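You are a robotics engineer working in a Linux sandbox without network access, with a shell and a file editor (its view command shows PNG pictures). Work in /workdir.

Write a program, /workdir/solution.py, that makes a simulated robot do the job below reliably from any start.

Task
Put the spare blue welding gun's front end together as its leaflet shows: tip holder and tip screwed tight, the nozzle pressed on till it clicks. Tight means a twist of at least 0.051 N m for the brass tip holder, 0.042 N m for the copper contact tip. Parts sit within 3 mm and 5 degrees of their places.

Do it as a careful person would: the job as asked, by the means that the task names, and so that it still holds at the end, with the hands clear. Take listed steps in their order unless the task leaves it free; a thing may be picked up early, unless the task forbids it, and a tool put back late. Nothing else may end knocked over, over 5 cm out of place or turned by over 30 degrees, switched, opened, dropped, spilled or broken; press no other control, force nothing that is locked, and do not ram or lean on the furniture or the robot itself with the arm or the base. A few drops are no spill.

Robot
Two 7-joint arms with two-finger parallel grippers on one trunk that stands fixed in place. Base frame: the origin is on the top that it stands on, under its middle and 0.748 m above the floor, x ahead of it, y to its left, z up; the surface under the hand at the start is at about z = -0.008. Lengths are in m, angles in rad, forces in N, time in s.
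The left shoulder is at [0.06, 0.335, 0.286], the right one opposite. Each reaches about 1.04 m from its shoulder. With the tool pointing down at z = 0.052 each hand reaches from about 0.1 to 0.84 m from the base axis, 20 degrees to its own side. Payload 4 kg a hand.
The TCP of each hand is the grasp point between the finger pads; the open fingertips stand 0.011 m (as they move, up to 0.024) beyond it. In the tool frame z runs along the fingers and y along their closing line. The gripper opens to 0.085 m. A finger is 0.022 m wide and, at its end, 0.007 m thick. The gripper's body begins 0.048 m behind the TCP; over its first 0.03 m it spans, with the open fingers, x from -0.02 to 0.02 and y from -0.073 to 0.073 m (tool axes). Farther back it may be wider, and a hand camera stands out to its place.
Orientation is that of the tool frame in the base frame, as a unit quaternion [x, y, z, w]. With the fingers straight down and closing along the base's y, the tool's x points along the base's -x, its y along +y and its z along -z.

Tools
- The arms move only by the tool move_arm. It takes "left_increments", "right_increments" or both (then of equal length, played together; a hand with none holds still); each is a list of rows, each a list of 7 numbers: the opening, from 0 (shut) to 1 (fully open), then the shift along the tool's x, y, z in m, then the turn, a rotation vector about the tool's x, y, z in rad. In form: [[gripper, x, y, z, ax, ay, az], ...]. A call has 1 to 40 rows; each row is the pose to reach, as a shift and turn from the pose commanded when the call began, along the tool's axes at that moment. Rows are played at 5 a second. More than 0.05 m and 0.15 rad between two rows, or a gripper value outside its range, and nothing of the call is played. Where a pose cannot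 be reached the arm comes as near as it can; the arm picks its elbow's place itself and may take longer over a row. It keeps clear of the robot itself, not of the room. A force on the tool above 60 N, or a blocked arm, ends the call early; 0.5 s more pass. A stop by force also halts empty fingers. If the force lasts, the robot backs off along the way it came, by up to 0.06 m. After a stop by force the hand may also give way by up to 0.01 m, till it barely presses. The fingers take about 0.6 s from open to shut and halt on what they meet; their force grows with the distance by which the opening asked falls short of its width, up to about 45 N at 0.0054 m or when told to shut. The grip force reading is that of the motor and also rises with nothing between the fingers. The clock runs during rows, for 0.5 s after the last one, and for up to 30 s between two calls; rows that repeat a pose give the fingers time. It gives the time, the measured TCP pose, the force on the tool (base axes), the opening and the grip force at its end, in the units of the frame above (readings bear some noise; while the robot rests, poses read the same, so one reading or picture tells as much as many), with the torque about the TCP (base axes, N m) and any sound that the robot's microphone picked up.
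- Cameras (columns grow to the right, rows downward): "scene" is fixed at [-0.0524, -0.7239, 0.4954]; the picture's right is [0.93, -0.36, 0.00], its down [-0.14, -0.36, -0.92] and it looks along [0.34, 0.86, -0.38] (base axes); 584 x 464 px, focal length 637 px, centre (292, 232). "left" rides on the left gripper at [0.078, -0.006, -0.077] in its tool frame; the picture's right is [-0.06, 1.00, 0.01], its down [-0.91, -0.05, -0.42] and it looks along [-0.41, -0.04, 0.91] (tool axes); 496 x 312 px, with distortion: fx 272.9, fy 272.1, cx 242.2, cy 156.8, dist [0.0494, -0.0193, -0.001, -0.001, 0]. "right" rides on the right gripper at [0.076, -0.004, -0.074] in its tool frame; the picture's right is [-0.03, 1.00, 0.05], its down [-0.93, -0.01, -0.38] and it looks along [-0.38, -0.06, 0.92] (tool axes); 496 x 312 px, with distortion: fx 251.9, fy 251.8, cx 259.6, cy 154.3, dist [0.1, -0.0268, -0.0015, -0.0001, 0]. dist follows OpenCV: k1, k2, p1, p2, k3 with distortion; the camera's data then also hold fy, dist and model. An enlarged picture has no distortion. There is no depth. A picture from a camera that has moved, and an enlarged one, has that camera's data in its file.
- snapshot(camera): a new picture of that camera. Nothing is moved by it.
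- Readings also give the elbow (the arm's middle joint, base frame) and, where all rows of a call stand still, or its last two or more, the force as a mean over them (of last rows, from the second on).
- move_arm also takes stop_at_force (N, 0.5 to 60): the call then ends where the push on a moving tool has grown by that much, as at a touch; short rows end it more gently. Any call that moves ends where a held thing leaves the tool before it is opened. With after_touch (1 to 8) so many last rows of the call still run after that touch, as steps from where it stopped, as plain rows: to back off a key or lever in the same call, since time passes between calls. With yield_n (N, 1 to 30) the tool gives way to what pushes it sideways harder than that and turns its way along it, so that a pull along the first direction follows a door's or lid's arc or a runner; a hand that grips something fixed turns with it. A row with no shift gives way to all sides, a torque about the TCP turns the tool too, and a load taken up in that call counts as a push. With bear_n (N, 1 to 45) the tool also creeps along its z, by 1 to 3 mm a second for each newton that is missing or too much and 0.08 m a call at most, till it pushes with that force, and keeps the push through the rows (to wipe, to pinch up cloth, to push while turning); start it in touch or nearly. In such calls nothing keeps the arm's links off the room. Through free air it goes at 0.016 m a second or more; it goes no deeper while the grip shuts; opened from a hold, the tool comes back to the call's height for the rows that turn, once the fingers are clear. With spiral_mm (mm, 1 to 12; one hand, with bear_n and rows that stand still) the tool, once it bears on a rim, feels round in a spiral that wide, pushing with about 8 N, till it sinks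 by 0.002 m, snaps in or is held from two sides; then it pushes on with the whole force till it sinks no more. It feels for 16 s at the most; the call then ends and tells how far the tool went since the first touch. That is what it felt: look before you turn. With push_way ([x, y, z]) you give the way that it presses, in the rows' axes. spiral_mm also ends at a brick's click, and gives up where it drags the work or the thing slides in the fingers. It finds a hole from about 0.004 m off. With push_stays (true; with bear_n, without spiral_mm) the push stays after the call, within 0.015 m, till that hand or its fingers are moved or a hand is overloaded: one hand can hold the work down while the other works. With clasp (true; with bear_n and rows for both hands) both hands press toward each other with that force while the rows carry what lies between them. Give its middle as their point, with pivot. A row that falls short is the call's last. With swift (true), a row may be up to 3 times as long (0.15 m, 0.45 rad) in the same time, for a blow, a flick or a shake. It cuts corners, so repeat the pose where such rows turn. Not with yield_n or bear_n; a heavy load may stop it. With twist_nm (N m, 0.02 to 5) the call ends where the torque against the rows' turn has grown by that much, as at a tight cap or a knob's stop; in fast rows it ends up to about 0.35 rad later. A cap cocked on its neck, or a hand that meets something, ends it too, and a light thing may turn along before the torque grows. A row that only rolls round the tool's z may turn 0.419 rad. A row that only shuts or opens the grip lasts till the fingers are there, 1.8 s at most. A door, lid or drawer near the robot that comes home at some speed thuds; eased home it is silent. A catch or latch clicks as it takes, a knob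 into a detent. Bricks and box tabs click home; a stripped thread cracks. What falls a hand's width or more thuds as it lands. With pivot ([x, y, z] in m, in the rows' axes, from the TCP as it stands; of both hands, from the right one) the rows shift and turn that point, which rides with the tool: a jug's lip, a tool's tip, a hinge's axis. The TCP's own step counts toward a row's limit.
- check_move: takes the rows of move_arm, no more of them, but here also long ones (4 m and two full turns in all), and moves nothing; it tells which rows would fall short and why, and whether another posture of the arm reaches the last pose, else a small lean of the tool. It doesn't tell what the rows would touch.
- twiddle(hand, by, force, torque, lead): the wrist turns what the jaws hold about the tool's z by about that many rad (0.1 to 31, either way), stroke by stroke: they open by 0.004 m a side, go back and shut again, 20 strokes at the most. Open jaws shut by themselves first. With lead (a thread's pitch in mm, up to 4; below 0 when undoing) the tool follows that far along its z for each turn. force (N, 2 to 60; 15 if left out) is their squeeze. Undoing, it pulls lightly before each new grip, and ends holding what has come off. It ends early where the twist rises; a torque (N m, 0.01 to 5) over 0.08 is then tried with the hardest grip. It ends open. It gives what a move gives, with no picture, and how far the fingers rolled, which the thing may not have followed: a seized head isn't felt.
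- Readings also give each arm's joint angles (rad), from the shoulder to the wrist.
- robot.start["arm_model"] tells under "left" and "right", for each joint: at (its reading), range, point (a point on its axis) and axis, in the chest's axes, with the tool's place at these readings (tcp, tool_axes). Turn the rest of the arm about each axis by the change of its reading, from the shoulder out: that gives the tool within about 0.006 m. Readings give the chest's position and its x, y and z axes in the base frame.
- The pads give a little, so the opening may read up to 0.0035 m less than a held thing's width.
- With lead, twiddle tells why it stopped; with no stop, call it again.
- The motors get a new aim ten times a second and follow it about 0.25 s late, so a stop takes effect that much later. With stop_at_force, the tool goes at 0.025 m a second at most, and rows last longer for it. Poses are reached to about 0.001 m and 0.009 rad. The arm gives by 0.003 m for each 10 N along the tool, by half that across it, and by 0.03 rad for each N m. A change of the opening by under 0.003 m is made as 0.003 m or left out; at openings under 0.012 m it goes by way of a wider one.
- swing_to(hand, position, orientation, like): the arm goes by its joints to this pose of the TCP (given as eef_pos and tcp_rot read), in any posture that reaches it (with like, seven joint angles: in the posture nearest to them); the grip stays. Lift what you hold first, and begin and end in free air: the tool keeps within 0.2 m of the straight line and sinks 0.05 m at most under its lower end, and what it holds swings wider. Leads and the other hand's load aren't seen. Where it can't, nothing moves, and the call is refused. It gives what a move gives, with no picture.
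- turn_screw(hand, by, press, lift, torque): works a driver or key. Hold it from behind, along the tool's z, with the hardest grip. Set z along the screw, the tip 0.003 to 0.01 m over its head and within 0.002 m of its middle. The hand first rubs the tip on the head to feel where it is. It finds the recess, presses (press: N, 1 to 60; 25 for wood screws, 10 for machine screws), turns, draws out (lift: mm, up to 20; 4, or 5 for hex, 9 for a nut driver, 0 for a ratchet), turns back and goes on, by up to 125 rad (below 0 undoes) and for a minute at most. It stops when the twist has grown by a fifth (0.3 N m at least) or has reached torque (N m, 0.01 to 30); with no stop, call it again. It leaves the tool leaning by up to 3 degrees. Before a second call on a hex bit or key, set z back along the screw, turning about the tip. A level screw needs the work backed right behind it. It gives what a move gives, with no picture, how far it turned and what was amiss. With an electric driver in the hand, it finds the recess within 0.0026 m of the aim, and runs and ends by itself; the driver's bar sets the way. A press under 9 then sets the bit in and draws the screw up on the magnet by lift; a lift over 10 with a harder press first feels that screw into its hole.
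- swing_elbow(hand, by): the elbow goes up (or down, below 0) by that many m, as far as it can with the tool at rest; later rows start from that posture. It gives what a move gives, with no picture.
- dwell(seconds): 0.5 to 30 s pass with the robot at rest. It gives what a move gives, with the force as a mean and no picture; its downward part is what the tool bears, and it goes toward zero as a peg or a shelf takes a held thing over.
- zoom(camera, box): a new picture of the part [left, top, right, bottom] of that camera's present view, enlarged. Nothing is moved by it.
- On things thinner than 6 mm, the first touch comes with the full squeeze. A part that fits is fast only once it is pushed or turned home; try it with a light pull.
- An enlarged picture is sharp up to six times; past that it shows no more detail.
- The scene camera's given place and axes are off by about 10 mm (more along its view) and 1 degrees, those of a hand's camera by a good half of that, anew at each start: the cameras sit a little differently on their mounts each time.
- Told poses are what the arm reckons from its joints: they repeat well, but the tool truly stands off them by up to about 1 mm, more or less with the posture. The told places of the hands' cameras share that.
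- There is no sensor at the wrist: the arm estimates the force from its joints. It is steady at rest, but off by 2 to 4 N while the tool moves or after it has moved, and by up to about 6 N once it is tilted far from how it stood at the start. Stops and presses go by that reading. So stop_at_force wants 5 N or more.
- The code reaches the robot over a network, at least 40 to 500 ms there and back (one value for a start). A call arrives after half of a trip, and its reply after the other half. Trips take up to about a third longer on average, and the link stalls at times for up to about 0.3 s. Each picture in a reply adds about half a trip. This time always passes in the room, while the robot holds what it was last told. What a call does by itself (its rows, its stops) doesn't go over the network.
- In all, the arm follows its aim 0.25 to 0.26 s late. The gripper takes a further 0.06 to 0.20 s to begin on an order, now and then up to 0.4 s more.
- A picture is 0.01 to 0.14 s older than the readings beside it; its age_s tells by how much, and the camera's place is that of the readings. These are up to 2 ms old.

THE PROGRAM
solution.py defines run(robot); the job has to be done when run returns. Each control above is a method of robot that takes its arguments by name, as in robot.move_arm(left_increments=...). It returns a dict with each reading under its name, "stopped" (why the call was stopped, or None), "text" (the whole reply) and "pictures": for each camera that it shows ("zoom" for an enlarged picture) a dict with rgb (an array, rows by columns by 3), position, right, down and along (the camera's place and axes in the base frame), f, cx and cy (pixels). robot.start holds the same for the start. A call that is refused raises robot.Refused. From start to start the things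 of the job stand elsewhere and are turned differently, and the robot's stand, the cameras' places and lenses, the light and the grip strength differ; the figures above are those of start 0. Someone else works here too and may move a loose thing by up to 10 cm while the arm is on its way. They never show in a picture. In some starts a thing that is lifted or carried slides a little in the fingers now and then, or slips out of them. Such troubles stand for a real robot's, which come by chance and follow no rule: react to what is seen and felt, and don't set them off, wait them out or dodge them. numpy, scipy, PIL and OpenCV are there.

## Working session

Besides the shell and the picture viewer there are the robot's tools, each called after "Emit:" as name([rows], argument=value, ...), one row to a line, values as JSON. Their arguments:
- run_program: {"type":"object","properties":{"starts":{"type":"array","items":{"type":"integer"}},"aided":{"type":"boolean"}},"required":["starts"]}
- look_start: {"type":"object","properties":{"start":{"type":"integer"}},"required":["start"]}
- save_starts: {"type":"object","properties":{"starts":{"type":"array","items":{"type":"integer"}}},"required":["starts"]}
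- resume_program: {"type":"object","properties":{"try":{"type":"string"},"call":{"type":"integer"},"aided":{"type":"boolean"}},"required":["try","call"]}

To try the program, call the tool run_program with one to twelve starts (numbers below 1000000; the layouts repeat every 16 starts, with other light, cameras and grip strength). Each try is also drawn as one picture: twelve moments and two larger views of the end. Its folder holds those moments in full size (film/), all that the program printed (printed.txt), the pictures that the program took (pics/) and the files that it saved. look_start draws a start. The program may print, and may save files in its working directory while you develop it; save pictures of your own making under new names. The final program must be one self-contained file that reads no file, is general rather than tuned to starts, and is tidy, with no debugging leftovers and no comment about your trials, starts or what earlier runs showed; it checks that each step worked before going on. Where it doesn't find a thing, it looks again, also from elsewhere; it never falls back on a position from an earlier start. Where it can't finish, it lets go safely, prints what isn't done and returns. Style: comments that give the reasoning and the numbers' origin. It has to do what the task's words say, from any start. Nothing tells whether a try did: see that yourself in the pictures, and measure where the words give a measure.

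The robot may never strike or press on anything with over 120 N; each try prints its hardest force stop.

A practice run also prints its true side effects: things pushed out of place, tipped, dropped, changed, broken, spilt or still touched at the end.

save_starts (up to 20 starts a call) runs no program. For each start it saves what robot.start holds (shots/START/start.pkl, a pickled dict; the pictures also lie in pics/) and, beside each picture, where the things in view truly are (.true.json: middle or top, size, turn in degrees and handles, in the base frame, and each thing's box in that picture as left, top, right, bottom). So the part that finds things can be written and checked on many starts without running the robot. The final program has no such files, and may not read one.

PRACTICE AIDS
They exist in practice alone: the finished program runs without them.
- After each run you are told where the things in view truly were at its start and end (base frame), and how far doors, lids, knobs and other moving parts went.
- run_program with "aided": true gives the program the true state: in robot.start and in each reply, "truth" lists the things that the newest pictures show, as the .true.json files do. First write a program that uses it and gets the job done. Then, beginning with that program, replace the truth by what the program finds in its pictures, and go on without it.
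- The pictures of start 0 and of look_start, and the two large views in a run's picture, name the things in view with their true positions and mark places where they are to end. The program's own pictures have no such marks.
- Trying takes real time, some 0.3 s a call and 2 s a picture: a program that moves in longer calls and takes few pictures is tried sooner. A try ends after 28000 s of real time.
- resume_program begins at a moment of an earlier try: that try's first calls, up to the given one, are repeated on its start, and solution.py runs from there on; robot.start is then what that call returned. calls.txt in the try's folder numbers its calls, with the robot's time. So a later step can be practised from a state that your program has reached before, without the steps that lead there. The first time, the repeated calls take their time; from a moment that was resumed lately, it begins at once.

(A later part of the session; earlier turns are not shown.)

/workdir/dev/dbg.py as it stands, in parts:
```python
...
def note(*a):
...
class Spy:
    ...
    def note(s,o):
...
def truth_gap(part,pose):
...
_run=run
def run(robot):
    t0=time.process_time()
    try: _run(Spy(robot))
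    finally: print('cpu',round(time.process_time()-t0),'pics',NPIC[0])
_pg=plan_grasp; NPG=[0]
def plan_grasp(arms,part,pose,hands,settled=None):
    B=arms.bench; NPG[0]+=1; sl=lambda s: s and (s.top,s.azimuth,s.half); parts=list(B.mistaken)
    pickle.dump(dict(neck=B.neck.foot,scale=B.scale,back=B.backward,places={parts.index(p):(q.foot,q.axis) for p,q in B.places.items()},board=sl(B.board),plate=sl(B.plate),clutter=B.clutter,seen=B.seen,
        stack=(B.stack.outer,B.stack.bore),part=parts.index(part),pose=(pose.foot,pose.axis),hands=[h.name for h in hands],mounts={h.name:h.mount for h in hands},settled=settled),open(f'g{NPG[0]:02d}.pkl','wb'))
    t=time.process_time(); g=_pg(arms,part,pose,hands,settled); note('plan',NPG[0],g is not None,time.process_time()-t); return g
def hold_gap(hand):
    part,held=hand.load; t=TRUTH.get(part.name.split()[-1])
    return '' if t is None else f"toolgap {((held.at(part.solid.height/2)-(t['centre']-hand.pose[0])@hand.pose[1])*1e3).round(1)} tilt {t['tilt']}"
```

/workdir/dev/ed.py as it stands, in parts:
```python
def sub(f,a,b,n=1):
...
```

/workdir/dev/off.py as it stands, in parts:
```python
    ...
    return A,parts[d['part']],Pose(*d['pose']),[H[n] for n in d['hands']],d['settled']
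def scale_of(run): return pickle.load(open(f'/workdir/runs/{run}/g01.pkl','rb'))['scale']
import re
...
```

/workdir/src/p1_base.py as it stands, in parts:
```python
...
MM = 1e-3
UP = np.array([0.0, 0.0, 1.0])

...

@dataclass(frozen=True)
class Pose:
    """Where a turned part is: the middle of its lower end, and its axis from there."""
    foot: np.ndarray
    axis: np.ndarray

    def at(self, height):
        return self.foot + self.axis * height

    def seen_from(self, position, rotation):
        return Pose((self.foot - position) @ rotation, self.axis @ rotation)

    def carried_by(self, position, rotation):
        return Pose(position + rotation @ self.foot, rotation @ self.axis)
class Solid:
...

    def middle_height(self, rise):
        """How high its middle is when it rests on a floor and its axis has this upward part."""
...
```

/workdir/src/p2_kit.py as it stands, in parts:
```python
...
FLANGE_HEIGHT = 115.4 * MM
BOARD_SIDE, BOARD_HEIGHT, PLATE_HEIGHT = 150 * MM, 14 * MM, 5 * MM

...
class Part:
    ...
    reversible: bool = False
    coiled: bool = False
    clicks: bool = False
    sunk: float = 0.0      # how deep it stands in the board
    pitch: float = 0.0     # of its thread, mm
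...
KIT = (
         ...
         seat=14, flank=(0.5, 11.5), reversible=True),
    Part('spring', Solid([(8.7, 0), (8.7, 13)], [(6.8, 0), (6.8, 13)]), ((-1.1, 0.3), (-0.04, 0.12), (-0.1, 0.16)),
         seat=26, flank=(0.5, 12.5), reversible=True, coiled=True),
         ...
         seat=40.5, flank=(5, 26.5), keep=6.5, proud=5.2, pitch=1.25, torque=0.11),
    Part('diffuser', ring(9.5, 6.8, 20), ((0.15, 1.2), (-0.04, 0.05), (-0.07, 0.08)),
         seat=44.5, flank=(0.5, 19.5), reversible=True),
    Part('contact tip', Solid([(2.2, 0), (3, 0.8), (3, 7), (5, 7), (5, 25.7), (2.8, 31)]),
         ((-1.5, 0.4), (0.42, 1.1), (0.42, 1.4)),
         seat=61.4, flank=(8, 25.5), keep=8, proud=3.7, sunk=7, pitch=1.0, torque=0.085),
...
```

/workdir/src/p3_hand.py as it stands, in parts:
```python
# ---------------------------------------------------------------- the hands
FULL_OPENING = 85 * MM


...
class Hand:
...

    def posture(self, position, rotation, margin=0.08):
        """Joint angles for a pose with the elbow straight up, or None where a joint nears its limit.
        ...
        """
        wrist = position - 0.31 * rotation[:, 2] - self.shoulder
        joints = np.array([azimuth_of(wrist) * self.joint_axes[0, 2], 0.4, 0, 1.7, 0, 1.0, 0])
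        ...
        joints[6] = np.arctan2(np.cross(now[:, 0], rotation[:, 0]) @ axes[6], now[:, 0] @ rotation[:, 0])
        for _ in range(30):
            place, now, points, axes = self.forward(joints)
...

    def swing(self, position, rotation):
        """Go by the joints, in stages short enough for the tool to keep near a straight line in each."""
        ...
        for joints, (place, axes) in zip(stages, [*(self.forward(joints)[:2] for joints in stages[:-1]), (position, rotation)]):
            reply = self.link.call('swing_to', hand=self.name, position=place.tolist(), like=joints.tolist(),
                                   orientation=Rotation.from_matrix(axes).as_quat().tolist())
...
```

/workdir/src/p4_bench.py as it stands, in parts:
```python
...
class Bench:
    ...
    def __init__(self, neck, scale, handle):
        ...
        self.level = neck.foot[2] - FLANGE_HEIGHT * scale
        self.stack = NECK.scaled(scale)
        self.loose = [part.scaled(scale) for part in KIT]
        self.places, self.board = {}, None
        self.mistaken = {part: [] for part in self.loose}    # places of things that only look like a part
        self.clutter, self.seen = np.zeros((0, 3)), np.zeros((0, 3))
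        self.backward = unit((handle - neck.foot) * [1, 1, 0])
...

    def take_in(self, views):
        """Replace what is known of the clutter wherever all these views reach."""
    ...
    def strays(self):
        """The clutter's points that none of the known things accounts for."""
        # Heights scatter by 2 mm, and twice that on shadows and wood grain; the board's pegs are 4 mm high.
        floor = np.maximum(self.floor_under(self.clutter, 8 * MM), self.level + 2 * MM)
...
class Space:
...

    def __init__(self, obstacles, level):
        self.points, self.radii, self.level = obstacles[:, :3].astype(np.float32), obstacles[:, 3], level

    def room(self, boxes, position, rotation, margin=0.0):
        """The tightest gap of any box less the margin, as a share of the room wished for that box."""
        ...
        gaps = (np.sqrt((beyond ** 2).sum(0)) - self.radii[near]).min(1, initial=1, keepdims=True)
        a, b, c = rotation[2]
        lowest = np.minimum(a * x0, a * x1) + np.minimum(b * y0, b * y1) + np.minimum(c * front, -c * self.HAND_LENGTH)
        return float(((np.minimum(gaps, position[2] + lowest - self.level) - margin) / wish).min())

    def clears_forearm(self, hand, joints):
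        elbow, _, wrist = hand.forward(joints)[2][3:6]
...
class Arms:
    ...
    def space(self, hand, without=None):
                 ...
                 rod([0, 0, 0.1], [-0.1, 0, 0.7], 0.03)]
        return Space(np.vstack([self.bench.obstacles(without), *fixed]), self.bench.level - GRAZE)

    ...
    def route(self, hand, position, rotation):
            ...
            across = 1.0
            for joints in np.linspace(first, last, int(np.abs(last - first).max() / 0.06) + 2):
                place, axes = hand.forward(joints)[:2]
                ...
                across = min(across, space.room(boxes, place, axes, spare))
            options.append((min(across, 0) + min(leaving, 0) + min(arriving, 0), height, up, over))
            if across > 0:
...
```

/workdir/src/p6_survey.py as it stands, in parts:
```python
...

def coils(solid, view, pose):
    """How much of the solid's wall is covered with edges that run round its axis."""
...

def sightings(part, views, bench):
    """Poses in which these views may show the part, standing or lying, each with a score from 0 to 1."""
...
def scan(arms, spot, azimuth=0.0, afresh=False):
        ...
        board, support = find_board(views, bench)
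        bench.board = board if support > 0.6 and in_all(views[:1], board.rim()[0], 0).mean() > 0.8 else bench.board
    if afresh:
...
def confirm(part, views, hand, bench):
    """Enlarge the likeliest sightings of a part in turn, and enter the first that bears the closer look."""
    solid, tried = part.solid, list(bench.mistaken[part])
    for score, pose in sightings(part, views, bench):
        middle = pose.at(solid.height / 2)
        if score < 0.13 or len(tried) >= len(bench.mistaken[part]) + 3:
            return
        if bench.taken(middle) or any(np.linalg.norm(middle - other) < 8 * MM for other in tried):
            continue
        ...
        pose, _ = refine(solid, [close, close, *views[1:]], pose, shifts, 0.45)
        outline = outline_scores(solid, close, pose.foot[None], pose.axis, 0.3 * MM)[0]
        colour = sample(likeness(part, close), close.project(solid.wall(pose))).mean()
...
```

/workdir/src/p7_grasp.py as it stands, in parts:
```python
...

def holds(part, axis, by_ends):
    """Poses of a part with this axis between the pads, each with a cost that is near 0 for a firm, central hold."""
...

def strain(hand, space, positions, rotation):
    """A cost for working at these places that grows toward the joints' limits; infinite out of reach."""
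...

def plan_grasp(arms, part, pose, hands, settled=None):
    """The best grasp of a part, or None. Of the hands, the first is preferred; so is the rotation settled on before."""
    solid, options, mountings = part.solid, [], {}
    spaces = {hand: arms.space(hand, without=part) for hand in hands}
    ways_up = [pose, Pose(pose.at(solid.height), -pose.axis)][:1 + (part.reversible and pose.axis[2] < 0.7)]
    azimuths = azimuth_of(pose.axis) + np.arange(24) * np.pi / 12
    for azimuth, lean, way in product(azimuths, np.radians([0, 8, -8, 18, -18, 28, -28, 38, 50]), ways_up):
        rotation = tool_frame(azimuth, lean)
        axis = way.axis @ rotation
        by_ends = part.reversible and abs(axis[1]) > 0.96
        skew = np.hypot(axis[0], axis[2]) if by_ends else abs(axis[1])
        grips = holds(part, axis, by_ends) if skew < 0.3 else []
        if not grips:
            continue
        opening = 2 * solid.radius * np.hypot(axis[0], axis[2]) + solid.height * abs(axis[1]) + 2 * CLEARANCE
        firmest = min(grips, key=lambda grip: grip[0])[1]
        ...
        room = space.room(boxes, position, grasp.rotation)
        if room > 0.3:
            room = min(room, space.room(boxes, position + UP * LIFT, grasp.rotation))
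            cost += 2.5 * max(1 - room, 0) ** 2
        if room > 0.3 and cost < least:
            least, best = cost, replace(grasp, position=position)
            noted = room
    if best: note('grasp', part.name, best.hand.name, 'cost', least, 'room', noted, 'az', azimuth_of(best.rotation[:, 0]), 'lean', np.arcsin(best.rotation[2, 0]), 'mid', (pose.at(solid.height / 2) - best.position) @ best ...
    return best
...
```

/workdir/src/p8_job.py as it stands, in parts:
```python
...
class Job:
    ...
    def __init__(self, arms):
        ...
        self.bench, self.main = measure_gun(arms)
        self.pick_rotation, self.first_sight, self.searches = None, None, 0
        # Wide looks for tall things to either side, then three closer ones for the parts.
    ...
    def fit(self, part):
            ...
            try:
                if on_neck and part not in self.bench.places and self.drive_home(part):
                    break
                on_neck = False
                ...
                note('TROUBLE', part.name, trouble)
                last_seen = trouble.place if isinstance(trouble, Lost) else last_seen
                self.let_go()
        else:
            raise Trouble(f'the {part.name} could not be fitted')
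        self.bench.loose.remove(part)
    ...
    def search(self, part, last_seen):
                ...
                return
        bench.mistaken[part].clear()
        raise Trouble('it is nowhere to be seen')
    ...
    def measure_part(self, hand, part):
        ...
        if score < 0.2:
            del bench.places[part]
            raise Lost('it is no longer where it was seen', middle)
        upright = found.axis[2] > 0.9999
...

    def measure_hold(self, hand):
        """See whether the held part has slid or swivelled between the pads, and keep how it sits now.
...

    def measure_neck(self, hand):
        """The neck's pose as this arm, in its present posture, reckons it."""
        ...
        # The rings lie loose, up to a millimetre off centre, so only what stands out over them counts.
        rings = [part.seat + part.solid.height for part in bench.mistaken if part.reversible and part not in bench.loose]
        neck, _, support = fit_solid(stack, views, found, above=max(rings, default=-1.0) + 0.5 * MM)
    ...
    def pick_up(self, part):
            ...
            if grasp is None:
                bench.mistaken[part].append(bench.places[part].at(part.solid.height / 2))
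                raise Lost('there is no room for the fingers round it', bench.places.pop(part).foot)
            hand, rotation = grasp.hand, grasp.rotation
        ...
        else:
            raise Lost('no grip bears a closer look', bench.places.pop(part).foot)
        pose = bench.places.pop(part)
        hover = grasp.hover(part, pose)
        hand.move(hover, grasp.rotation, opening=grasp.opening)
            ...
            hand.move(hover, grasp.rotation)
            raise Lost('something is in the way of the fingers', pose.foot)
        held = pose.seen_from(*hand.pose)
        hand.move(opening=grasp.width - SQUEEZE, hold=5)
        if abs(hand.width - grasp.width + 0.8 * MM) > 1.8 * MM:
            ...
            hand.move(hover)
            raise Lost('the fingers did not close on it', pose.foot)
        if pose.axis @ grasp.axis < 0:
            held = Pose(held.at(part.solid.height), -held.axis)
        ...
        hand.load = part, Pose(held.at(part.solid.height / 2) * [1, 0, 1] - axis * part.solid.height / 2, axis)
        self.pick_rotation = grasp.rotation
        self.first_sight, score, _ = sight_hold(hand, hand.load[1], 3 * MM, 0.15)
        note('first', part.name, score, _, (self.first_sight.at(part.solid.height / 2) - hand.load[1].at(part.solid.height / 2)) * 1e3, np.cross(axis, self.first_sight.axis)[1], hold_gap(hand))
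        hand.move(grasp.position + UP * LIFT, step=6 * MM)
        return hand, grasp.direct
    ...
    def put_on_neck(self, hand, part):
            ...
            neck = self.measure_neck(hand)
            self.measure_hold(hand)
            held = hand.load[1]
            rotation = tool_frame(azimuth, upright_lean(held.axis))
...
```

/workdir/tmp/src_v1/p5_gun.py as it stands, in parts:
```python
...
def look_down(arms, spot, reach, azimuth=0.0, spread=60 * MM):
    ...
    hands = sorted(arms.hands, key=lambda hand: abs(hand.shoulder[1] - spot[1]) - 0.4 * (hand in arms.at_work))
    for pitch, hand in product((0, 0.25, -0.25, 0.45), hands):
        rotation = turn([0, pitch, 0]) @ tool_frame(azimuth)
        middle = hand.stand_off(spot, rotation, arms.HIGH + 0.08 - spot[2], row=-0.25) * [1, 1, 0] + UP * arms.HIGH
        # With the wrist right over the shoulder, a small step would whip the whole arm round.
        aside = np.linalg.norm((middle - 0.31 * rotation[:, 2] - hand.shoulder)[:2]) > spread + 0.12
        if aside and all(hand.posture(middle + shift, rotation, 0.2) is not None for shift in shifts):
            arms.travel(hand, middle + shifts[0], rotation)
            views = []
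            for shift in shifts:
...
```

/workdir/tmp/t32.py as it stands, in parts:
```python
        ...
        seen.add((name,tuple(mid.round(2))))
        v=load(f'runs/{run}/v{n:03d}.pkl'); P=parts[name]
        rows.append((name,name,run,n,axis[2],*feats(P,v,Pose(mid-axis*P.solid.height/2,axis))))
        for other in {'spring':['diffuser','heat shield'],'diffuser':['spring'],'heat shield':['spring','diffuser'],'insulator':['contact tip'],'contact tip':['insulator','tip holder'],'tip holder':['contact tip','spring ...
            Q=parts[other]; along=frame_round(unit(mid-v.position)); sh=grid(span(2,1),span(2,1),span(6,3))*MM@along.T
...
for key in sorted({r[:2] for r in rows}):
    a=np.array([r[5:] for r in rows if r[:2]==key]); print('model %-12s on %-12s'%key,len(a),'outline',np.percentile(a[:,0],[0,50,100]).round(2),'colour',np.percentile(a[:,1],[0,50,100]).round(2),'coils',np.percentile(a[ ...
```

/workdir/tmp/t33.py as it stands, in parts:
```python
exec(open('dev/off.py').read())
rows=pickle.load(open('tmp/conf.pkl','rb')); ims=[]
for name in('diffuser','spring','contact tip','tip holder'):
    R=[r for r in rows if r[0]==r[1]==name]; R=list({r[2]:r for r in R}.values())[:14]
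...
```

View /workdir/tmp/a.png

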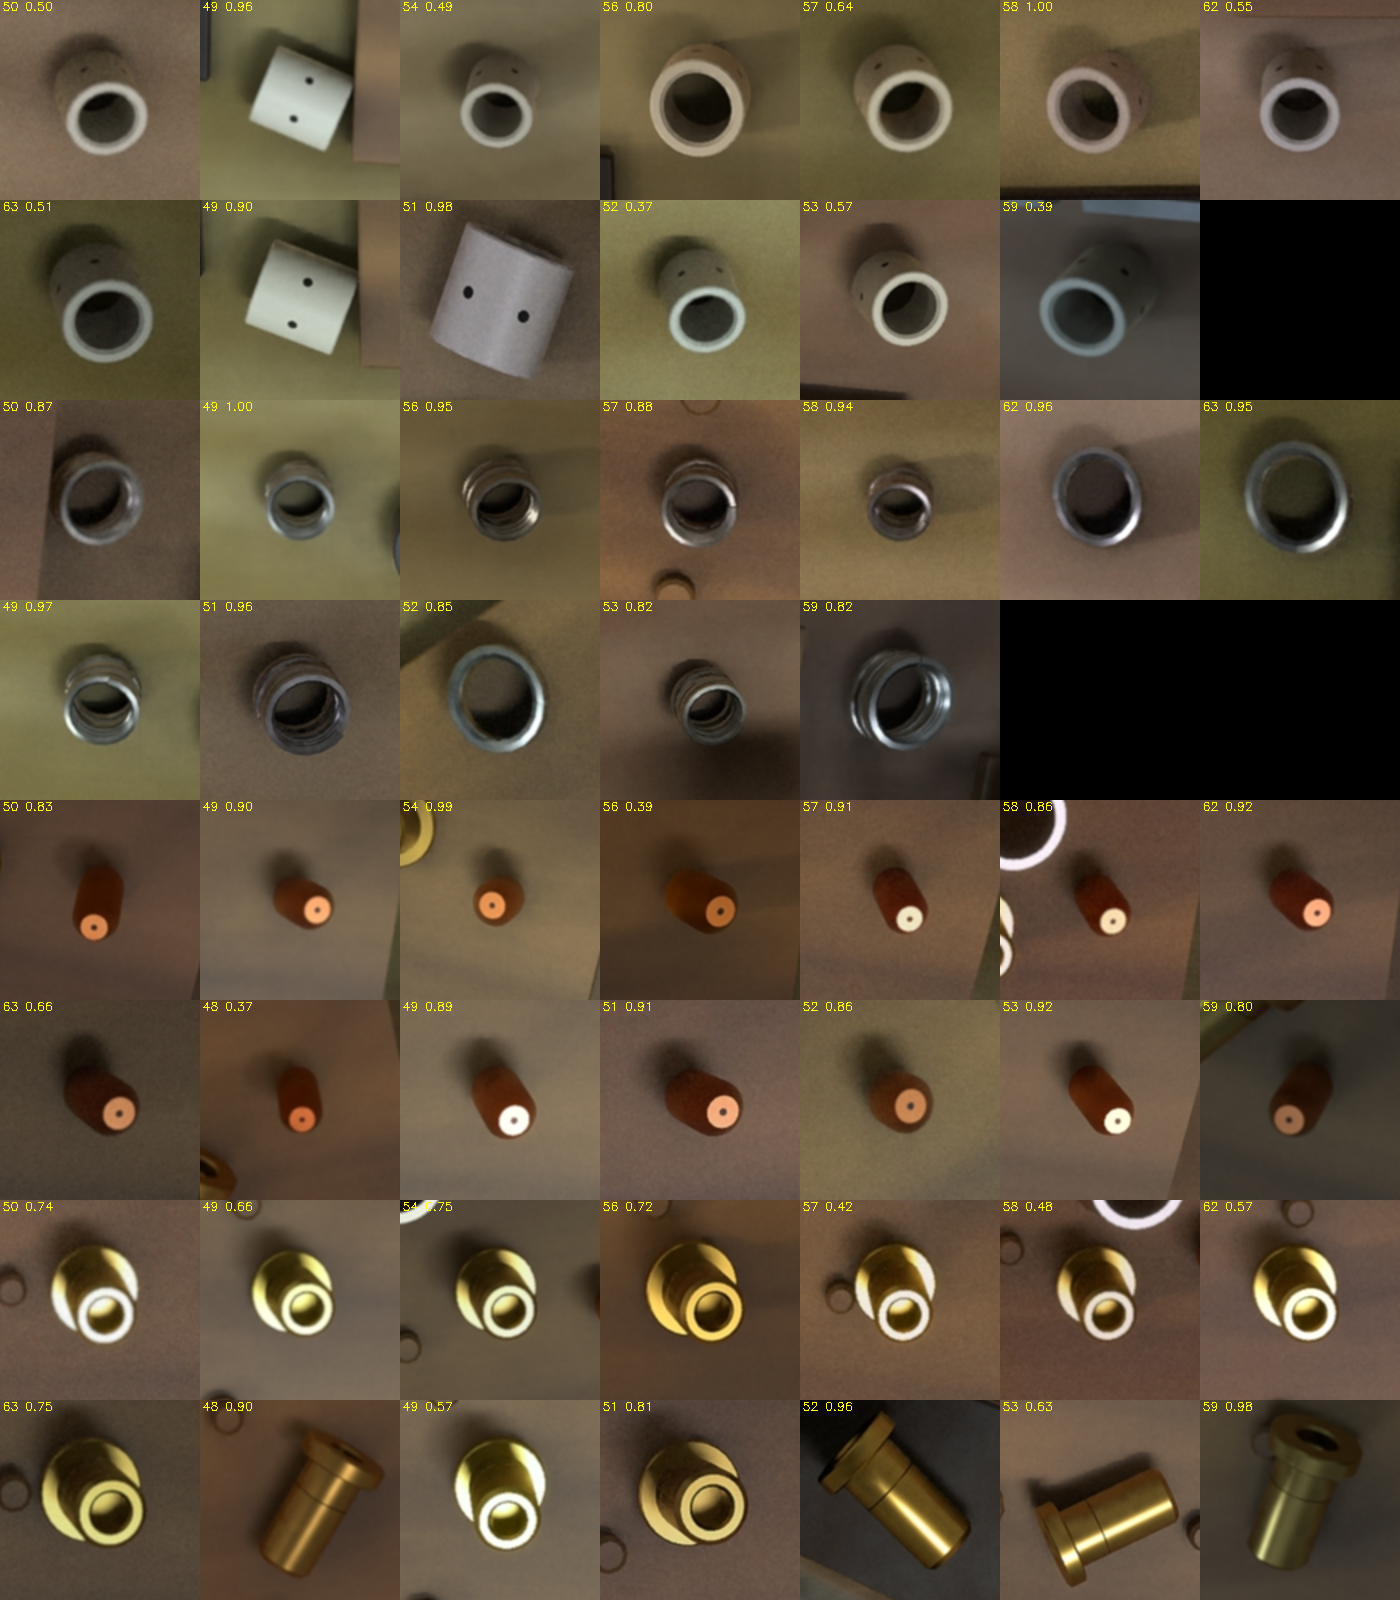

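```bash
cd /workdir && cat > tmp/t34.py <<'E'
exec(open('dev/off.py').read())
import os
def crown(solid,pose):
    if abs(pose.axis[2])>.7:
        return pose.at(solid.height)+heading(np.arange(24)*np.pi/12)@frame_round(pose.axis).T*(solid.outer[-1,0]+solid.bore[-1,0])/2
    return pose.at(np.linspace(.15,.85,24)[:,None]*solid.height)+UP*solid.radius
rows=[];T={}
for run in sorted(os.listdir('runs')):
    if run[:3] not in('023','024','025') or not os.path.exists(f'runs/{run}/g01.pkl'): continue
    k=scale_of(run); parts={p.name:p.scaled(k) for p in KIT}; seen=set()
    for name,n,nums,mid,axis,gap in confirms(run):
        if not 0<=gap<6 or (name,tuple(mid.round(3))) in seen: continue
        seen.add((name,tuple(mid.round(3))))
        v=load(f'runs/{run}/v{n:03d}.pkl'); P=parts[name]; p=Pose(mid-axis*P.solid.height/2,axis)
        t=sample(v.tints,v.project(P.solid.wall(p)))-[np.median(v.tints[...,0]),0,0]; T.setdefault(name,[]).append((run[-2:],np.median(t,0)))
        for other in {'spring':['diffuser','heat shield','spring'],'diffuser':['spring','diffuser'],'heat shield':['spring','heat shield'],'insulator':['insulator']}.get(name,[]):
            Q=parts[other]; along=frame_round(unit(mid-v.position)); sh=grid(span(2,1),span(2,1),span(6,3))*MM@along.T
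            q=p if other==name else refine(Q.solid,[v],Pose(mid-axis*Q.solid.height/2,axis),sh,.45)[0]
            uv=v.project(crown(Q.solid,q)); L=sample(v.tints[...,0],uv)-np.median(v.tints[...,0])
            rows.append((other,name,np.median(L),np.ptp(np.percentile(L,[15,85])),sample(likeness(Q,v),uv).mean()))
for key in sorted({r[:2] for r in rows}):
    a=np.array([r[2:] for r in rows if r[:2]==key]); print('model %-12s on %-12s'%key,len(a),*[(n,np.percentile(a[:,i],[0,15,50,85,100]).round(2).tolist()) for i,n in enumerate(['L','spread','like'])])
for n,l in T.items():
    a=np.array([x[1] for x in l]); print(n,*[(np.percentile(a[:,i],[0,50,100]).round(2).tolist(),l[a[:,i].argmin()][0],l[a[:,i].argmax()][0]) for i in range(3)])
E
time python3 tmp/t34.py
```

```text
model diffuser     on diffuser     33 ('L', [0.5, 0.52, 0.62, 0.73, 0.75]) ('spread', [0.01, 0.01, 0.03, 0.05, 0.08]) ('like', [1.0, 1.0, 1.0, 1.0, 1.0])
model diffuser     on spring       26 ('L', [-0.46, -0.34, -0.23, -0.04, 0.14]) ('spread', [0.22, 0.29, 0.37, 0.96, 1.54]) ('like', [0.08, 0.12, 0.32, 0.57, 0.71])
model heat shield  on heat shield  15 ('L', [-1.01, -0.86, -0.59, -0.29, -0.22]) ('spread', [0.03, 0.08, 0.1, 0.11, 0.15]) ('like', [0.99, 1.0, 1.0, 1.0, 1.0])
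model heat shield  on spring       26 ('L', [-0.89, -0.41, -0.28, -0.11, -0.01]) ('spread', [0.27, 0.4, 0.52, 1.0, 1.33]) ('like', [0.0, 0.12, 0.26, 0.37, 0.53])
model insulator    on insulator    21 ('L', [-0.51, -0.46, -0.33, -0.27, -0.21]) ('spread', [0.01, 0.02, 0.04, 0.14, 0.81]) ('like', [0.71, 0.99, 1.0, 1.0, 1.0])
model spring       on diffuser     33 ('L', [0.45, 0.5, 0.58, 0.67, 0.74]) ('spread', [0.01, 0.07, 0.21, 0.55, 1.25]) ('like', [0.09, 0.29, 0.51, 0.69, 0.85])
model spring       on heat shield  15 ('L', [-1.36, -1.07, -0.83, -0.47, -0.26]) ('spread', [0.05, 0.14, 0.44, 0.96, 1.06]) ('like', [0.48, 0.77, 0.93, 0.99, 1.0])
model spring       on spring       26 ('L', [-0.47, -0.29, -0.11, 0.1, 0.28]) ('spread', [0.23, 0.36, 0.76, 1.16, 1.29]) ('like', [0.69, 0.89, 0.92, 1.0, 1.0])
heat shield ([-1.14, -0.69, -0.23], '56', '63') ([-0.05, -0.02, 0.04], '50', '56') ([-0.12, -0.1, 0.01], '49', '56')
insulator ([-1.06, -0.46, -0.2], '62', '53') ([0.86, 0.95, 1.1], '50', '63') ([-0.13, 0.1, 0.44], '53', '58')
tip holder ([-0.69, -0.28, 0.13], '53', '52') ([0.08, 0.2, 0.27], '49', '50') ([0.41, 0.68, 0.98], '49', '49')
diffuser ([-0.28, 0.13, 0.64], '52', '49') ([-0.02, 0.03, 0.06], '62', '59') ([-0.03, 0.03, 0.13], '58', '52')
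contact tip ([-1.29, -0.98, 0.29], '48', '52') ([0.44, 0.8, 0.93], '54', '58') ([0.38, 0.92, 1.7], '52', '48')
nozzle ([-0.41, -0.32, -0.16], '53', '48') ([0.15, 0.22, 0.31], '53', '58') ([0.14, 0.33, 0.43], '53', '50')
spring ([-0.72, -0.34, 0.22], '53', '59') ([-0.02, 0.02, 0.16], '50', '53') ([-0.08, 0.02, 0.17], '63', '53')
real	0m15.183s
user	0m14.143s
sys	0m1.308s
```

```bash
cd /workdir && grep -n "force on\|TROUBLE" runs/025_start51/log.txt | cut -c1-200 | head; n=$(grep -n "TROUBLE" runs/025_start51/log.txt | head -1 | cut -d: -f1); sed -n "$((n-14)),$((n+12))p" runs/025_start51/log.txt | cut -c1-210
```

```text
114:103 199.0 swing l travel<pick_up  [620.6, 337.0, 403.4] F [-3.7, -3.8, 4.4] w 36.4 stopped (left hand): the force on the tool passed its limit at 69 N (the re {'stops so far': '1, the hardest at 6
115:  # TROUBLE heat shield the arm was stopped on its way
119:105 208.1 swing l travel<pick_up  [637.5, 260.5, 406.2] F [0.1, 0.5, 1.5] w 36.4 stopped (left hand): the force on the tool passed its limit at 102 N (the r {'stops so far': '2, the hardest at 102
120:  # TROUBLE heat shield the arm was stopped on its way
388:  # TROUBLE diffuser swing_to was refused: it found no way there; nothing moved
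92 zoom r look_down<scan v39
93 174.2 move_ r look_down<scan  [391.8, -201.9, 360.1] F [1.0, 1.0, -1.0] w 85.1  
94 zoom r look_down<scan v40
95 176.7 move_ r look_down<scan  [432.8, -297.5, 360.1] F [-0.5, 1.7, 0.6] w 85.1  
96 zoom r look_down<scan v41
97 178.9 move_ r look_down<scan  [440.2, -237.8, 359.6] F [-0.5, -0.8, -2.0] w 85.1  
98 zoom r look_down<scan v42
  # grasp heat shield left cost 0.7861 room 0.7584 az -1.309 lean 0.1396 mid [ 0. -0. 21.] True
  # plan 1 True 5.3434
99 188.8 swing r travel<withdraw  [412.9, -495.2, 389.8] F [1.3, 2.2, -0.4] w 85.1  
100 191.5 swing r travel<withdraw  [231.3, -674.1, 420.1] F [1.8, 0.7, -0.8] w 85.1  
101 193.8 move_ l travel<pick_up  [235.4, 672.9, 419.8] F [-0.2, 1.3, 1.9] w 36.4  
102 196.9 swing l travel<pick_up  [549.4, 505.2, 401.4] F [-1.6, 1.5, 0.7] w 36.4  
103 199.0 swing l travel<pick_up  [620.6, 337.0, 403.4] F [-3.7, -3.8, 4.4] w 36.4 stopped (left hand): the force on the tool passed its limit at 69 N (the re {'stops so far': '1, the hardest at 69 N'}
  # TROUBLE heat shield the arm was stopped on its way
  # grasp heat shield left cost 0.7987 room 0.7584 az -1.5708 lean 0.1396 mid [ 0. -0. 21.] True
  # plan 2 True 5.5867
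104 206.2 move_ l travel<pick_up  [619.2, 344.6, 398.3] F [0.4, 0.1, -0.4] w 36.4  {'stops so far': '1, the hardest at 69 N'}
105 208.1 swing l travel<pick_up  [637.5, 260.5, 406.2] F [0.1, 0.5, 1.5] w 36.4 stopped (left hand): the force on the tool passed its limit at 102 N (the r {'stops so far': '2, the hardest at 102 N'}
  # TROUBLE heat shield the arm was stopped on its way
  # grasp heat shield left cost 0.8097 room 0.7587 az -1.8326 lean 0.1396 mid [ 0.  0. 21.] True
  # plan 3 True 5.7745
106 215.6 move_ l travel<pick_up  [637.2, 260.0, 406.8] F [1.5, 1.2, 2.3] w 36.4  {'stops so far': '2, the hardest at 102 N'}
107 218.1 swing l travel<pick_up  [611.4, -67.6, 325.1] F [-1.0, 0.5, -0.6] w 36.4  {'stops so far': '2, the hardest at 102 N'}
108 221.2 swing l travel<pick_up  [375.2, -330.5, 205.9] F [-2.0, 2.2, 0.3] w 36.4  {'stops so far': '2, the hardest at 102 N'}
109 224.0 move_ l travel<pick_up  [370.0, -347.7, 84.4] F [-0.9, 1.6, 0.6] w 36.4  {'stops so far': '2, the hardest at 102 N'}
110 225.7 move_ l views_round<measure_part  [331.9, -335.9, 95.6] F [1.2, 1.9, 0.2] w 36.4  {'stops so far': '2, the hardest at 102 N'}
```

```bash
cd /workdir && cat > tmp/t35.py <<'E'
exec(open('dev/off.py').read())
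for run,ns,g,uvs in(('025_start52',(81,82,83),'g08',[(187,195),(374,100)]),('025_start59',(386,387,388),'g18',[(340,288)])):
    V=[load(f'runs/{run}/v{n:03d}.pkl') for n in ns]; A,part,pose,H,_=state(f'runs/{run}/{g}.pkl'); top=A.bench.board.top[2]
    print('board',top,'floor by part',pose.at(part.solid.height/2)[2]-part.solid.middle_height(pose.axis[2]),A.bench.scale)
    for uv in uvs:
        c=V[0].on_level(np.array(uv,float),top+4*MM); out=[]
        for r,h in product(np.arange(2.5,6.6,.25),np.arange(3,7.1,.5)):
            S=Solid([(r,0),(r,h-1),(r-1,h)])
            p,s=best_pose(S,V,c+grid(span(2,.4),span(1.6,.4),np.arange(-5,3,.5))*MM,[UP],.2*MM); out.append((round(s,2),r,h,round((p.foot[2]-top)*1e3,1)))
        print(sorted(out)[::-1][:4], 'rel part',((p.foot-pose.foot)@pose.axis*1e3).round(1),(np.cross(pose.axis,p.foot-pose.foot)[2]*1e3).round(1))
E
time python3 tmp/t35.py | sed 's/np.float64//g'
```

```text
Traceback (most recent call last):
  File "/workdir/tmp/t35.py", line 3, in <module>
    V=[load(f'runs/{run}/v{n:03d}.pkl') for n in ns]; A,part,pose,H,_=state(f'runs/{run}/{g}.pkl'); top=A.bench.board.top[2]
                                                                                                        ^^^^^^^^^^^^^^^^^
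AttributeError: 'NoneType' object has no attribute 'top'

real	0m0.311s
user	0m0.465s
sys	0m0.036s
```

```bash
cd /workdir && sed -i 's/top=A.bench.board.top\[2\]/top=A.bench.level+BOARD_HEIGHT*A.bench.scale/' tmp/t35.py && python3 tmp/t35.py | sed 's/np.float64//g'; cat > tmp/t36.py <<'E'
exec(open('dev/off.py').read())
import os
ims=[]
for run in sorted(os.listdir('runs')):
    if run[:3] not in('023','024','025') or not os.path.exists(f'runs/{run}/g01.pkl'): continue
    A=state(f'runs/{run}/g01.pkl')[0]
    if A.bench.board is None:
        for V in tiles_of(run)[:3]:
            b,s=find_board(V,A.bench); print(run,round(s,2),in_all(V[:1],b.rim()[0],0).mean()); ims.append(overlay(V[0],b.rim()[0],sc=1))
mosaic(ims,3)
E
python3 tmp/t36.py
```

```text
board 0.011122610914801039 floor by part 0.012266848424548105 0.9850215601053987
[(0.52, (3.25), (6.5), (1.3)), (0.51, (3.5), (5.5), (1.8)), (0.51, (3.5), (5.0), (2.0)), (0.51, (3.25), (6.0), (1.0))] rel part 30.2 -11.0
[(0.6, (5.0), (5.5), (2.3)), (0.6, (5.0), (5.0), (2.5)), (0.6, (4.75), (6.5), (1.3)), (0.6, (4.75), (6.0), (1.5))] rel part 2.5 29.6
board 0.0057747355968621236 floor by part 0.004618977122064849 1.0328039312374464
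[(0.4, (5.0), (6.5), (-1.3)), (0.4, (5.0), (6.0), (-0.5)), (0.39, (5.0), (7.0), (-1.5)), (0.38, (5.0), (5.5), (-0.3))] rel part 53.6 16.4
025_start52 0.97 0.7275
025_start52 0.13 1.0
025_start52 0.94 0.7425
```

View /workdir/tmp/a.png

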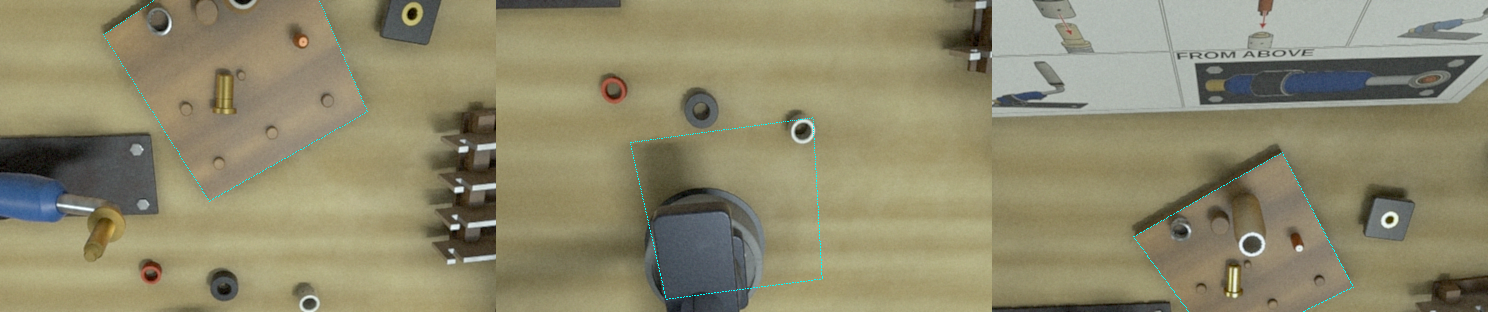

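```bash
cd /workdir && cp -r src tmp/src_v2 && cat > tmp/ed1.py <<'E'
exec(open('dev/ed.py').read())
# --- kit
sub('p2',"BOARD_SIDE, BOARD_HEIGHT, PLATE_HEIGHT = 150 * MM, 14 * MM, 5 * MM","BOARD_SIDE, BOARD_HEIGHT, PEG_HEIGHT, PLATE_HEIGHT = 150 * MM, 14 * MM, 6 * MM, 5 * MM")
sub('p2',"    coiled: bool = False\n","    coiled: bool = False\n    ceramic: bool = False\n")
sub('p2',"seat=44.5, flank=(0.5, 19.5), reversible=True)","seat=44.5, flank=(0.5, 19.5), reversible=True, ceramic=True)")
sub('p2',"((-1.5, 0.4), (0.42, 1.1), (0.42, 1.4))","((-1.5, 0.4), (0.42, 1.1), (0.38, 1.8))")
sub('p2',"((0.15, 1.2), (-0.04, 0.05), (-0.07, 0.08))","((0.05, 1.2), (-0.04, 0.06), (-0.07, 0.1))")
sub('p2',"(-0.04, 0.12), (-0.1, 0.16)","(-0.04, 0.15), (-0.1, 0.17)")
sub('p1',"    def middle_height(self, rise):",'''    def crown(self, pose):
        """Points on the side of a ring that faces up."""
        if pose.axis[2] < 0.7:
            return pose.at(np.linspace(0.15, 0.85, 24)[:, None] * self.height) + UP * self.radius
        circle = heading(np.arange(24) * np.pi / 12) @ frame_round(pose.axis).T
        return pose.at(self.height) + circle * (self.outer[-1, 0] + self.bore[-1, 0]) / 2

    def middle_height(self, rise):''')
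sub('p1',"UP = np.array([0.0, 0.0, 1.0])","AHEAD, _, UP = np.eye(3)")
# --- survey
sub('p6',"board if support > 0.6 and in_all(views[:1], board.rim()[0], 0).mean() > 0.8 else bench.board","board if support * views[0].shows(board.rim()[0]).mean() > 0.52 else bench.board")
between('p6',"def coils(solid, view, pose):","def sightings",'''def passes_for(part, view, pose):
    """Whether the thing at this pose in an enlarged view has the part's outline, colour and finish."""
    solid, points = part.solid, part.solid.wall(pose)
    outline = outline_scores(solid, view, pose.foot[None], pose.axis, 0.3 * MM)[0]
    uv = view.project(solid.crown(pose) if part.ceramic else points)
    colour = sample(likeness(part, view), uv).mean()
    note('confirm', part.name, 0, outline, colour, pose.at(solid.height / 2), pose.axis, truth_gap(part, pose))
    if part.ceramic:
        # Its lit side is evenly white, where steel of the same size has glints and dark streaks.
        return outline > 0.33 and colour > 0.7 and np.ptp(np.percentile(sample(view.tints[..., 0], uv), [15, 85])) < 0.2
    if part.coiled:
        # Its slanting ends blur its outline, and any grey block has its colour; edges all over its wall give it away.
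        normals = view.normals(points, unit(np.cross(pose.axis, points - pose.foot)))
        coils = view.agreement(uv, normals, 0.6 * MM * view.pixels_per_metre(pose.foot)).mean()
        return outline > 0.27 and colour > 0.55 and coils > 0.3
    return outline > 0.33 and colour > 0.35


''')
between('p6',"        outline = outline_scores(solid, close,",None,'''        if passes_for(part, close, pose):
            bench.places[part] = pose
            return
''')
sub('p6',"solid, tried = part.solid, list(bench.mistaken[part])","solid, tried = part.solid, []")
sub('p6',"len(tried) >= len(bench.mistaken[part]) + 3","len(tried) == 3")
sub('p6',"if bench.taken(middle) or any(","if bench.taken(middle) or bench.doubts(part, middle) or any(")
# --- hand
sub('p3',"def posture(self, position, rotation, margin=0.08):","def posture(self, position, rotation, margin=0.08, joints=None):")
between('p3',"        wrist = position - 0.31","        for _ in range(30):",'''        if joints is None:
            wrist = position - WRIST * rotation[:, 2] - self.shoulder
            joints = np.array([azimuth_of(wrist) * self.joint_axes[0, 2], 0.4, 0, 1.7, 0, 1.0, 0])
            _, now, _, axes = self.forward(joints)
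            joints[6] = np.arctan2(np.cross(now[:, 0], rotation[:, 0]) @ axes[6], now[:, 0] @ rotation[:, 0])
''')
sub('p3',"FULL_OPENING = 85 * MM","FULL_OPENING = 85 * MM\nWRIST = 0.31    # from the TCP back to the joint that bends the wrist")
between('p3',"    def swing(self, position, rotation):","            reply = self.link.call('swing_to'",'''    def stages(self, first, last):
        """Postures that lead from the first to the last, so near each other that the tool goes almost straight.

        A plain swing would bulge far ahead, toward the wall; these are drawn back to where its ends are.
        """
        def front(joints):
            place, axes = self.forward(joints)[:2]
            return place[0] + max(-WRIST * axes[0, 2], 0)

        stages = np.linspace(first, last, int(np.abs(last - first)[:6].max() / 0.75) + 2)
        # Nearer than 0.45 m the hand would not get past its own shoulder.
        limit = max(front(first), front(last), 0.45)
        for joints in stages[1:-1]:
            place, axes = self.forward(joints)[:2]
            drawn = self.posture(place - AHEAD * max(front(joints) - limit, 0), axes, 0.0, joints)
            if drawn is not None and np.abs(drawn - joints).max() < 1.2:
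                joints[:] = drawn
        return stages

    def swing(self, position, rotation):
        """Go by the joints."""
        stages = self.stages(self.reading('joint angles'), self.posture(position, rotation, margin=0.0))[1:]
        poses = [self.forward(joints)[:2] for joints in stages[:-1]] + [(position, rotation)]
        for joints, (place, axes) in zip(stages, poses):
''')
# --- bench
sub('p4',"        self.mistaken = {part: [] for part in self.loose}    # places of things that only look like a part\n",
"        self.setbacks = {part: [] for part in self.loose}    # places where a part could not be had\n")
sub('p4',"        self.stack = NECK.scaled(scale)\n","        # A bare wall shows no edges to measure. It rises some 0.44 m behind the gun, so the hands stop short of that.\n        self.limit = neck.foot[0] + 0.37\n        self.stack = NECK.scaled(scale)\n")
sub('p4',"    def take_in(self, views):",'''    def doubts(self, part, point):
        """After two setbacks at one place, the thing there may only look like the part."""
        return sum(np.linalg.norm(point - place) < 10 * MM for place in self.setbacks[part]) > 1

    def give_up(self, part, why):
        """Forget where a part is. Gives the trouble to raise."""
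        self.setbacks[part].append(self.places.pop(part).at(part.solid.height / 2))
        return Lost(why, self.setbacks[part][-1])

    def take_in(self, views):''')
sub('p4',"; the board's pegs are 4 mm high.",".")
between('p4',"    def __init__(self, obstacles, level):","    def room(",'''    def __init__(self, obstacles, level, limit):
        self.points, self.radii = obstacles[:, :3].astype(np.float32), obstacles[:, 3]
        self.level, self.limit = level, limit

''')
between('p4',"        a, b, c = rotation[2]\n","    def clears_forearm",'''        for (a, b, c), height in ((rotation[2], position[2] - self.level), (-rotation[0], self.limit - position[0])):
            lowest = np.minimum(a * x0, a * x1) + np.minimum(b * y0, b * y1) + np.minimum(c * front, -c * self.HAND_LENGTH)
            gaps = np.minimum(gaps, height + lowest)
        return float(((gaps - margin) / wish).min())

''')
sub('p4',"*fixed]), self.bench.level - GRAZE)","*fixed]), self.bench.level - GRAZE, self.bench.limit + 0.02)")
between('p4',"            for joints in np.linspace(first, last, int(np.abs(last - first).max() / 0.06) + 2):","            options.append((min(across, 0)",'''            stages = hand.stages(first, last)
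            for joints in np.vstack([np.linspace(a, b, int(np.abs(b - a).max() / 0.06) + 2) for a, b in zip(stages, stages[1:])]):
                place, axes = hand.forward(joints)[:2]
                # Room to spare for a part that slides in the fingers, and more in mid swing.
                spare = 10 * MM + 0.12 * min(np.linalg.norm(place - up), np.linalg.norm(place - over), 0.2)
                across = min(across, space.room(boxes, place, axes, spare))
''')
# --- gun
sub('p5',"for pitch, hand in product((0, 0.25, -0.25, 0.45), hands):","limit = arms.bench.limit if arms.bench else 0.6\n    for pitch, hand in product((0, 0.25, -0.25, 0.45, -0.45, -0.65), hands):")
between('p5',"        # With the wrist right over","            arms.travel(hand, middle + shifts[0]",'''        # With the wrist right over the shoulder, a small step would whip the whole arm round.
        aside = np.linalg.norm((middle - WRIST * rotation[:, 2] - hand.shoulder)[:2]) > spread + 0.12
        front = middle[0] + spread + max(0.11, 0.08 - WRIST * rotation[0, 2])
        if aside and front < limit and all(hand.posture(middle + shift, rotation, 0.2) is not None for shift in shifts):
''')
# --- grasp
between('p7',"def holds(part, axis, by_ends):","def strain(",'''def holds(part, axis, by_ends, least):
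    """Poses of a part with this axis in which the pads hold at least that length of it.

    Each comes with a cost that is near 0 for a firm, central hold.
    """
    if by_ends:
        radius, centre = part.solid.outer[[0, -1], 0].min() - 0.5 * MM, part.solid.height / 2
        contacts, length = heading(np.arange(40) * np.pi / 20) @ frame_round(axis).T * radius, np.pi * radius
    else:
        length, centre = part.flank[1] - part.flank[0], np.mean(part.flank)
        contacts = np.linspace(-length / 2, length / 2, 40)[:, None] * axis
    middles = grid(span(14, 2), [0], np.arange(6, 34, 1.0)) * MM
    x, _, z = np.moveaxis(middles[:, None] + contacts, 2, 0)
    # A contact counts from 1 mm inside the pad's border, and fully from 4 mm.
    inside = np.minimum(11 * MM - np.abs(x), 24 * MM - z)
    gripped = np.clip((inside - 1 * MM) / (3 * MM), 0, 1).mean(1) * length * (2 if by_ends else 1)
    costs = 4 * MM / np.clip(gripped, 1 * MM, 18 * MM) + 15 * np.abs(middles[:, 0]) - 2 * middles[:, 2]
    options = [(cost, Pose(middle - axis * centre, axis)) for cost, middle in zip(costs[gripped > least], middles[gripped > least])]
    return [option for option in options if by_ends or pad_reach(option[1]) >= part.keep]


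''')
between('p7',"def plan_grasp(arms, part, pose, hands, settled=None):","    ways_up = ",'''def plan_grasp(arms, part, pose, hands, settled=None):
    """The best grasp of a part, or None. Of the hands, the first is preferred; so is the rotation settled on before."""
    return next(filter(None, (best_grasp(arms, part, pose, hands, settled, terms) for terms in (ROOMY, TIGHT))), None)


def best_grasp(arms, part, pose, hands, settled, terms):
    solid, options, mountings = part.solid, [], {}
    spaces = {hand: arms.space(hand, without=part) for hand in hands}
    floor = skin(solid, pose)[:, 2].min()
    if terms is ROOMY and floor > arms.bench.level + (PLATE_HEIGHT + BOARD_HEIGHT) / 2:
        # Wood on wood, the board's pegs hardly show, and a part may lie right against one.
        for space in spaces.values():
            space.level = floor + PEG_HEIGHT * arms.bench.scale - 1.5 * GRAZE
''')
sub('p7',"by_ends = part.reversible and abs(axis[1]) > 0.96","by_ends = abs(axis[1]) > 0.96 and solid.height < FULL_OPENING / 2")
sub('p7',"holds(part, axis, by_ends) if skew","holds(part, axis, by_ends, terms.contact) if skew")
sub('p7',"solid.height * abs(axis[1]) + 2 * CLEARANCE","solid.height * abs(axis[1]) + 2 * terms.clearance")
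sub('p7',"np.radians([0, 8, -8, 18, -18, 28, -28, 38, 50])","np.radians([0, 8, -8, 18, -18, 28, -28, 38, -38, 48, 58])")
sub('p7',"        if room > 0.3:\n","        if room > terms.room:\n")
sub('p7',"        if room > 0.3 and cost < least:","        if room > terms.room and cost < least:")
sub('p7',"'room', noted,","'room', noted, terms is TIGHT and 'TIGHT' or '', 'w', best.width,")
sub('p7',"@dataclass(frozen=True)\nclass Grasp:",'''@dataclass(frozen=True)
class Terms:
    """The least that a grasp has to offer."""
    clearance: float   # between each open pad and the part
    contact: float     # length of the part that the pads hold
    room: float        # round the hand, as a share of what is wished


ROOMY, TIGHT = Terms(CLEARANCE, 3.5 * MM, 0.3), Terms(2 * MM, 1.5 * MM, 0.03)


@dataclass(frozen=True)
class Grasp:''')
# --- job
sub('p8',"bench.mistaken[part].clear()","bench.setbacks[part].clear()")
sub('p8',"for part in bench.mistaken if","for part in bench.setbacks if")
sub('p8',"            del bench.places[part]\n            raise Lost('it is no longer where it was seen', middle)","            raise bench.give_up(part, 'it is no longer where it was seen')")
sub('p8',"""                bench.mistaken[part].append(bench.places[part].at(part.solid.height / 2))
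                raise Lost('there is no room for the fingers round it', bench.places.pop(part).foot)""","                raise bench.give_up(part, 'there is no room for the fingers round it')")
sub('p8',"raise Lost('no grip bears a closer look', bench.places.pop(part).foot)","raise bench.give_up(part, 'no grip bears a closer look')")
sub('p8',"        pose = bench.places.pop(part)\n","        pose = bench.places[part]\n")
sub('p8',"raise Lost('something is in the way of the fingers', pose.foot)\n        held = pose.seen_from(*hand.pose)\n","hand.denied.append((hover, grasp.rotation))\n            raise bench.give_up(part, 'something is in the way of the fingers')\n")
sub('p8',"raise Lost('the fingers did not close on it', pose.foot)\n","raise bench.give_up(part, 'the fingers did not close on it')\n        held = bench.places.pop(part).seen_from(*hand.pose)\n")
between('p8',"        self.pick_rotation = grasp.rotation\n","        hand.move(grasp.position + UP * LIFT",'''        self.pick_rotation, self.last_sight = grasp.rotation, None
        self.measure_hold(hand, 5 * MM)
''')
between('p8',"    def measure_hold(self, hand):","    def measure_neck",'''    def measure_hold(self, hand, slide):
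        """See whether the held part has slid or swivelled between the pads, and keep how it sits now.

        One picture tells less than the three from before the grip, so only a clear change counts,
        and only from sight to sight: then what the outline has wrong drops out.
        """
        part, held = hand.load
        middle, before = part.solid.height / 2, self.last_sight or held
        sight, score, unmoved = sight_hold(hand, before, slide, 0.3)
        shift = (sight.at(middle) - before.at(middle)) * [1, 0, 1]
        swivel = np.arcsin(np.cross(before.axis, sight.axis)[1])
        note('hold', part.name, unmoved, score, shift * 1e3, swivel, 'down', -UP @ hand.pose[1], hold_gap(hand))
        moved = unmoved < 0.68 * score
        if moved:
            axis = turn([0, swivel * (abs(swivel) > 0.06 and not part.coiled), 0]) @ held.axis
            hand.load = part, Pose(held.at(middle) + shift - axis * middle, axis)
            note('slid', hold_gap(hand))
        if moved or self.last_sight is None:
            self.last_sight = sight

''')
sub('p8',"self.measure_hold(hand)\n","self.measure_hold(hand, 12 * MM)\n")
sub('p8',"self.pick_rotation, self.first_sight, self.searches","self.pick_rotation, self.last_sight, self.searches")
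sub('p8',"""            try:
                if on_neck and""","""            try:
                self.let_go()
                if on_neck and""")
sub('p8',"""isinstance(trouble, Lost) else last_seen
                self.let_go()
""","""isinstance(trouble, Lost) else last_seen
""")
between('p8',"def run(robot):",None,'''def run(robot):
    arms, job = Arms(robot), None
    try:
        job = Job(arms)
        for part in list(job.bench.loose):
            job.fit(part)
            print(f'{part.name}: in place')
    except Trouble as trouble:
        left = arms.bench.loose if arms.bench else KIT
        print(f'Stopped: {trouble}. Not done: {", ".join(part.name for part in left)}.')
    try:
        if job:
            job.let_go()
        for hand in list(arms.at_work):
            arms.withdraw(hand)
    except Trouble as trouble:
        print(f'The hands could not be taken clear: {trouble}.')
''')
E
python3 tmp/ed1.py && sed -i 's/B.mistaken/B.setbacks/' dev/dbg.py && cat > tmp/t37.py <<'E'
exec(open('dev/off.py').read())
VERB[0]=True
for f in sys.argv[1:]:
    A,part,pose,H,s=state(f); t=time.time(); g=plan_grasp(A,part,pose,H,s); print(f,g is not None,round(time.time()-t,1))
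E
python3 tmp/t37.py runs/025_start53/g04.pkl runs/025_start59/g06.pkl runs/025_start59/g16.pkl runs/025_start52/g09.pkl runs/025_start52/g08.pkl runs/025_start52/g06.pkl runs/025_start51/g01.pkl
```

```text
  # grasp insulator right cost 3.0082 room 0.5295 TIGHT w 0.0193 az 1.4613 lean 0.6632 mid [-10.  -0.  24.] True
runs/025_start53/g04.pkl True 15.1
  # grasp spring right cost 1.5304 room 0.6206 TIGHT w 0.018 az 0.5527 lean -0.3142 mid [ 8. -0. 20.] True
runs/025_start59/g06.pkl True 30.0
  # grasp tip holder right cost 3.6952 room 0.8379  w 0.0289 az 0.9225 lean 0.0 mid [ 0.  0. 24.] False
runs/025_start59/g16.pkl True 4.2
runs/025_start52/g09.pkl False 8.9
  # grasp tip holder right cost 5.3541 room 0.4872  w 0.0276 az -1.4376 lean 0.1396 mid [ 6.  0. 25.] False
runs/025_start52/g08.pkl True 9.7
  # grasp spring right cost 0.7786 room 1.0508 TIGHT w 0.0171 az 1.4932 lean 0.0 mid [ 0.  0. 22.] True
runs/025_start52/g06.pkl True 16.9
  # grasp heat shield left cost 1.4857 room 0.6473  w 0.0285 az -1.309 lean 0.1396 mid [-8. -0. 24.] True
runs/025_start51/g01.pkl True 11.2
```

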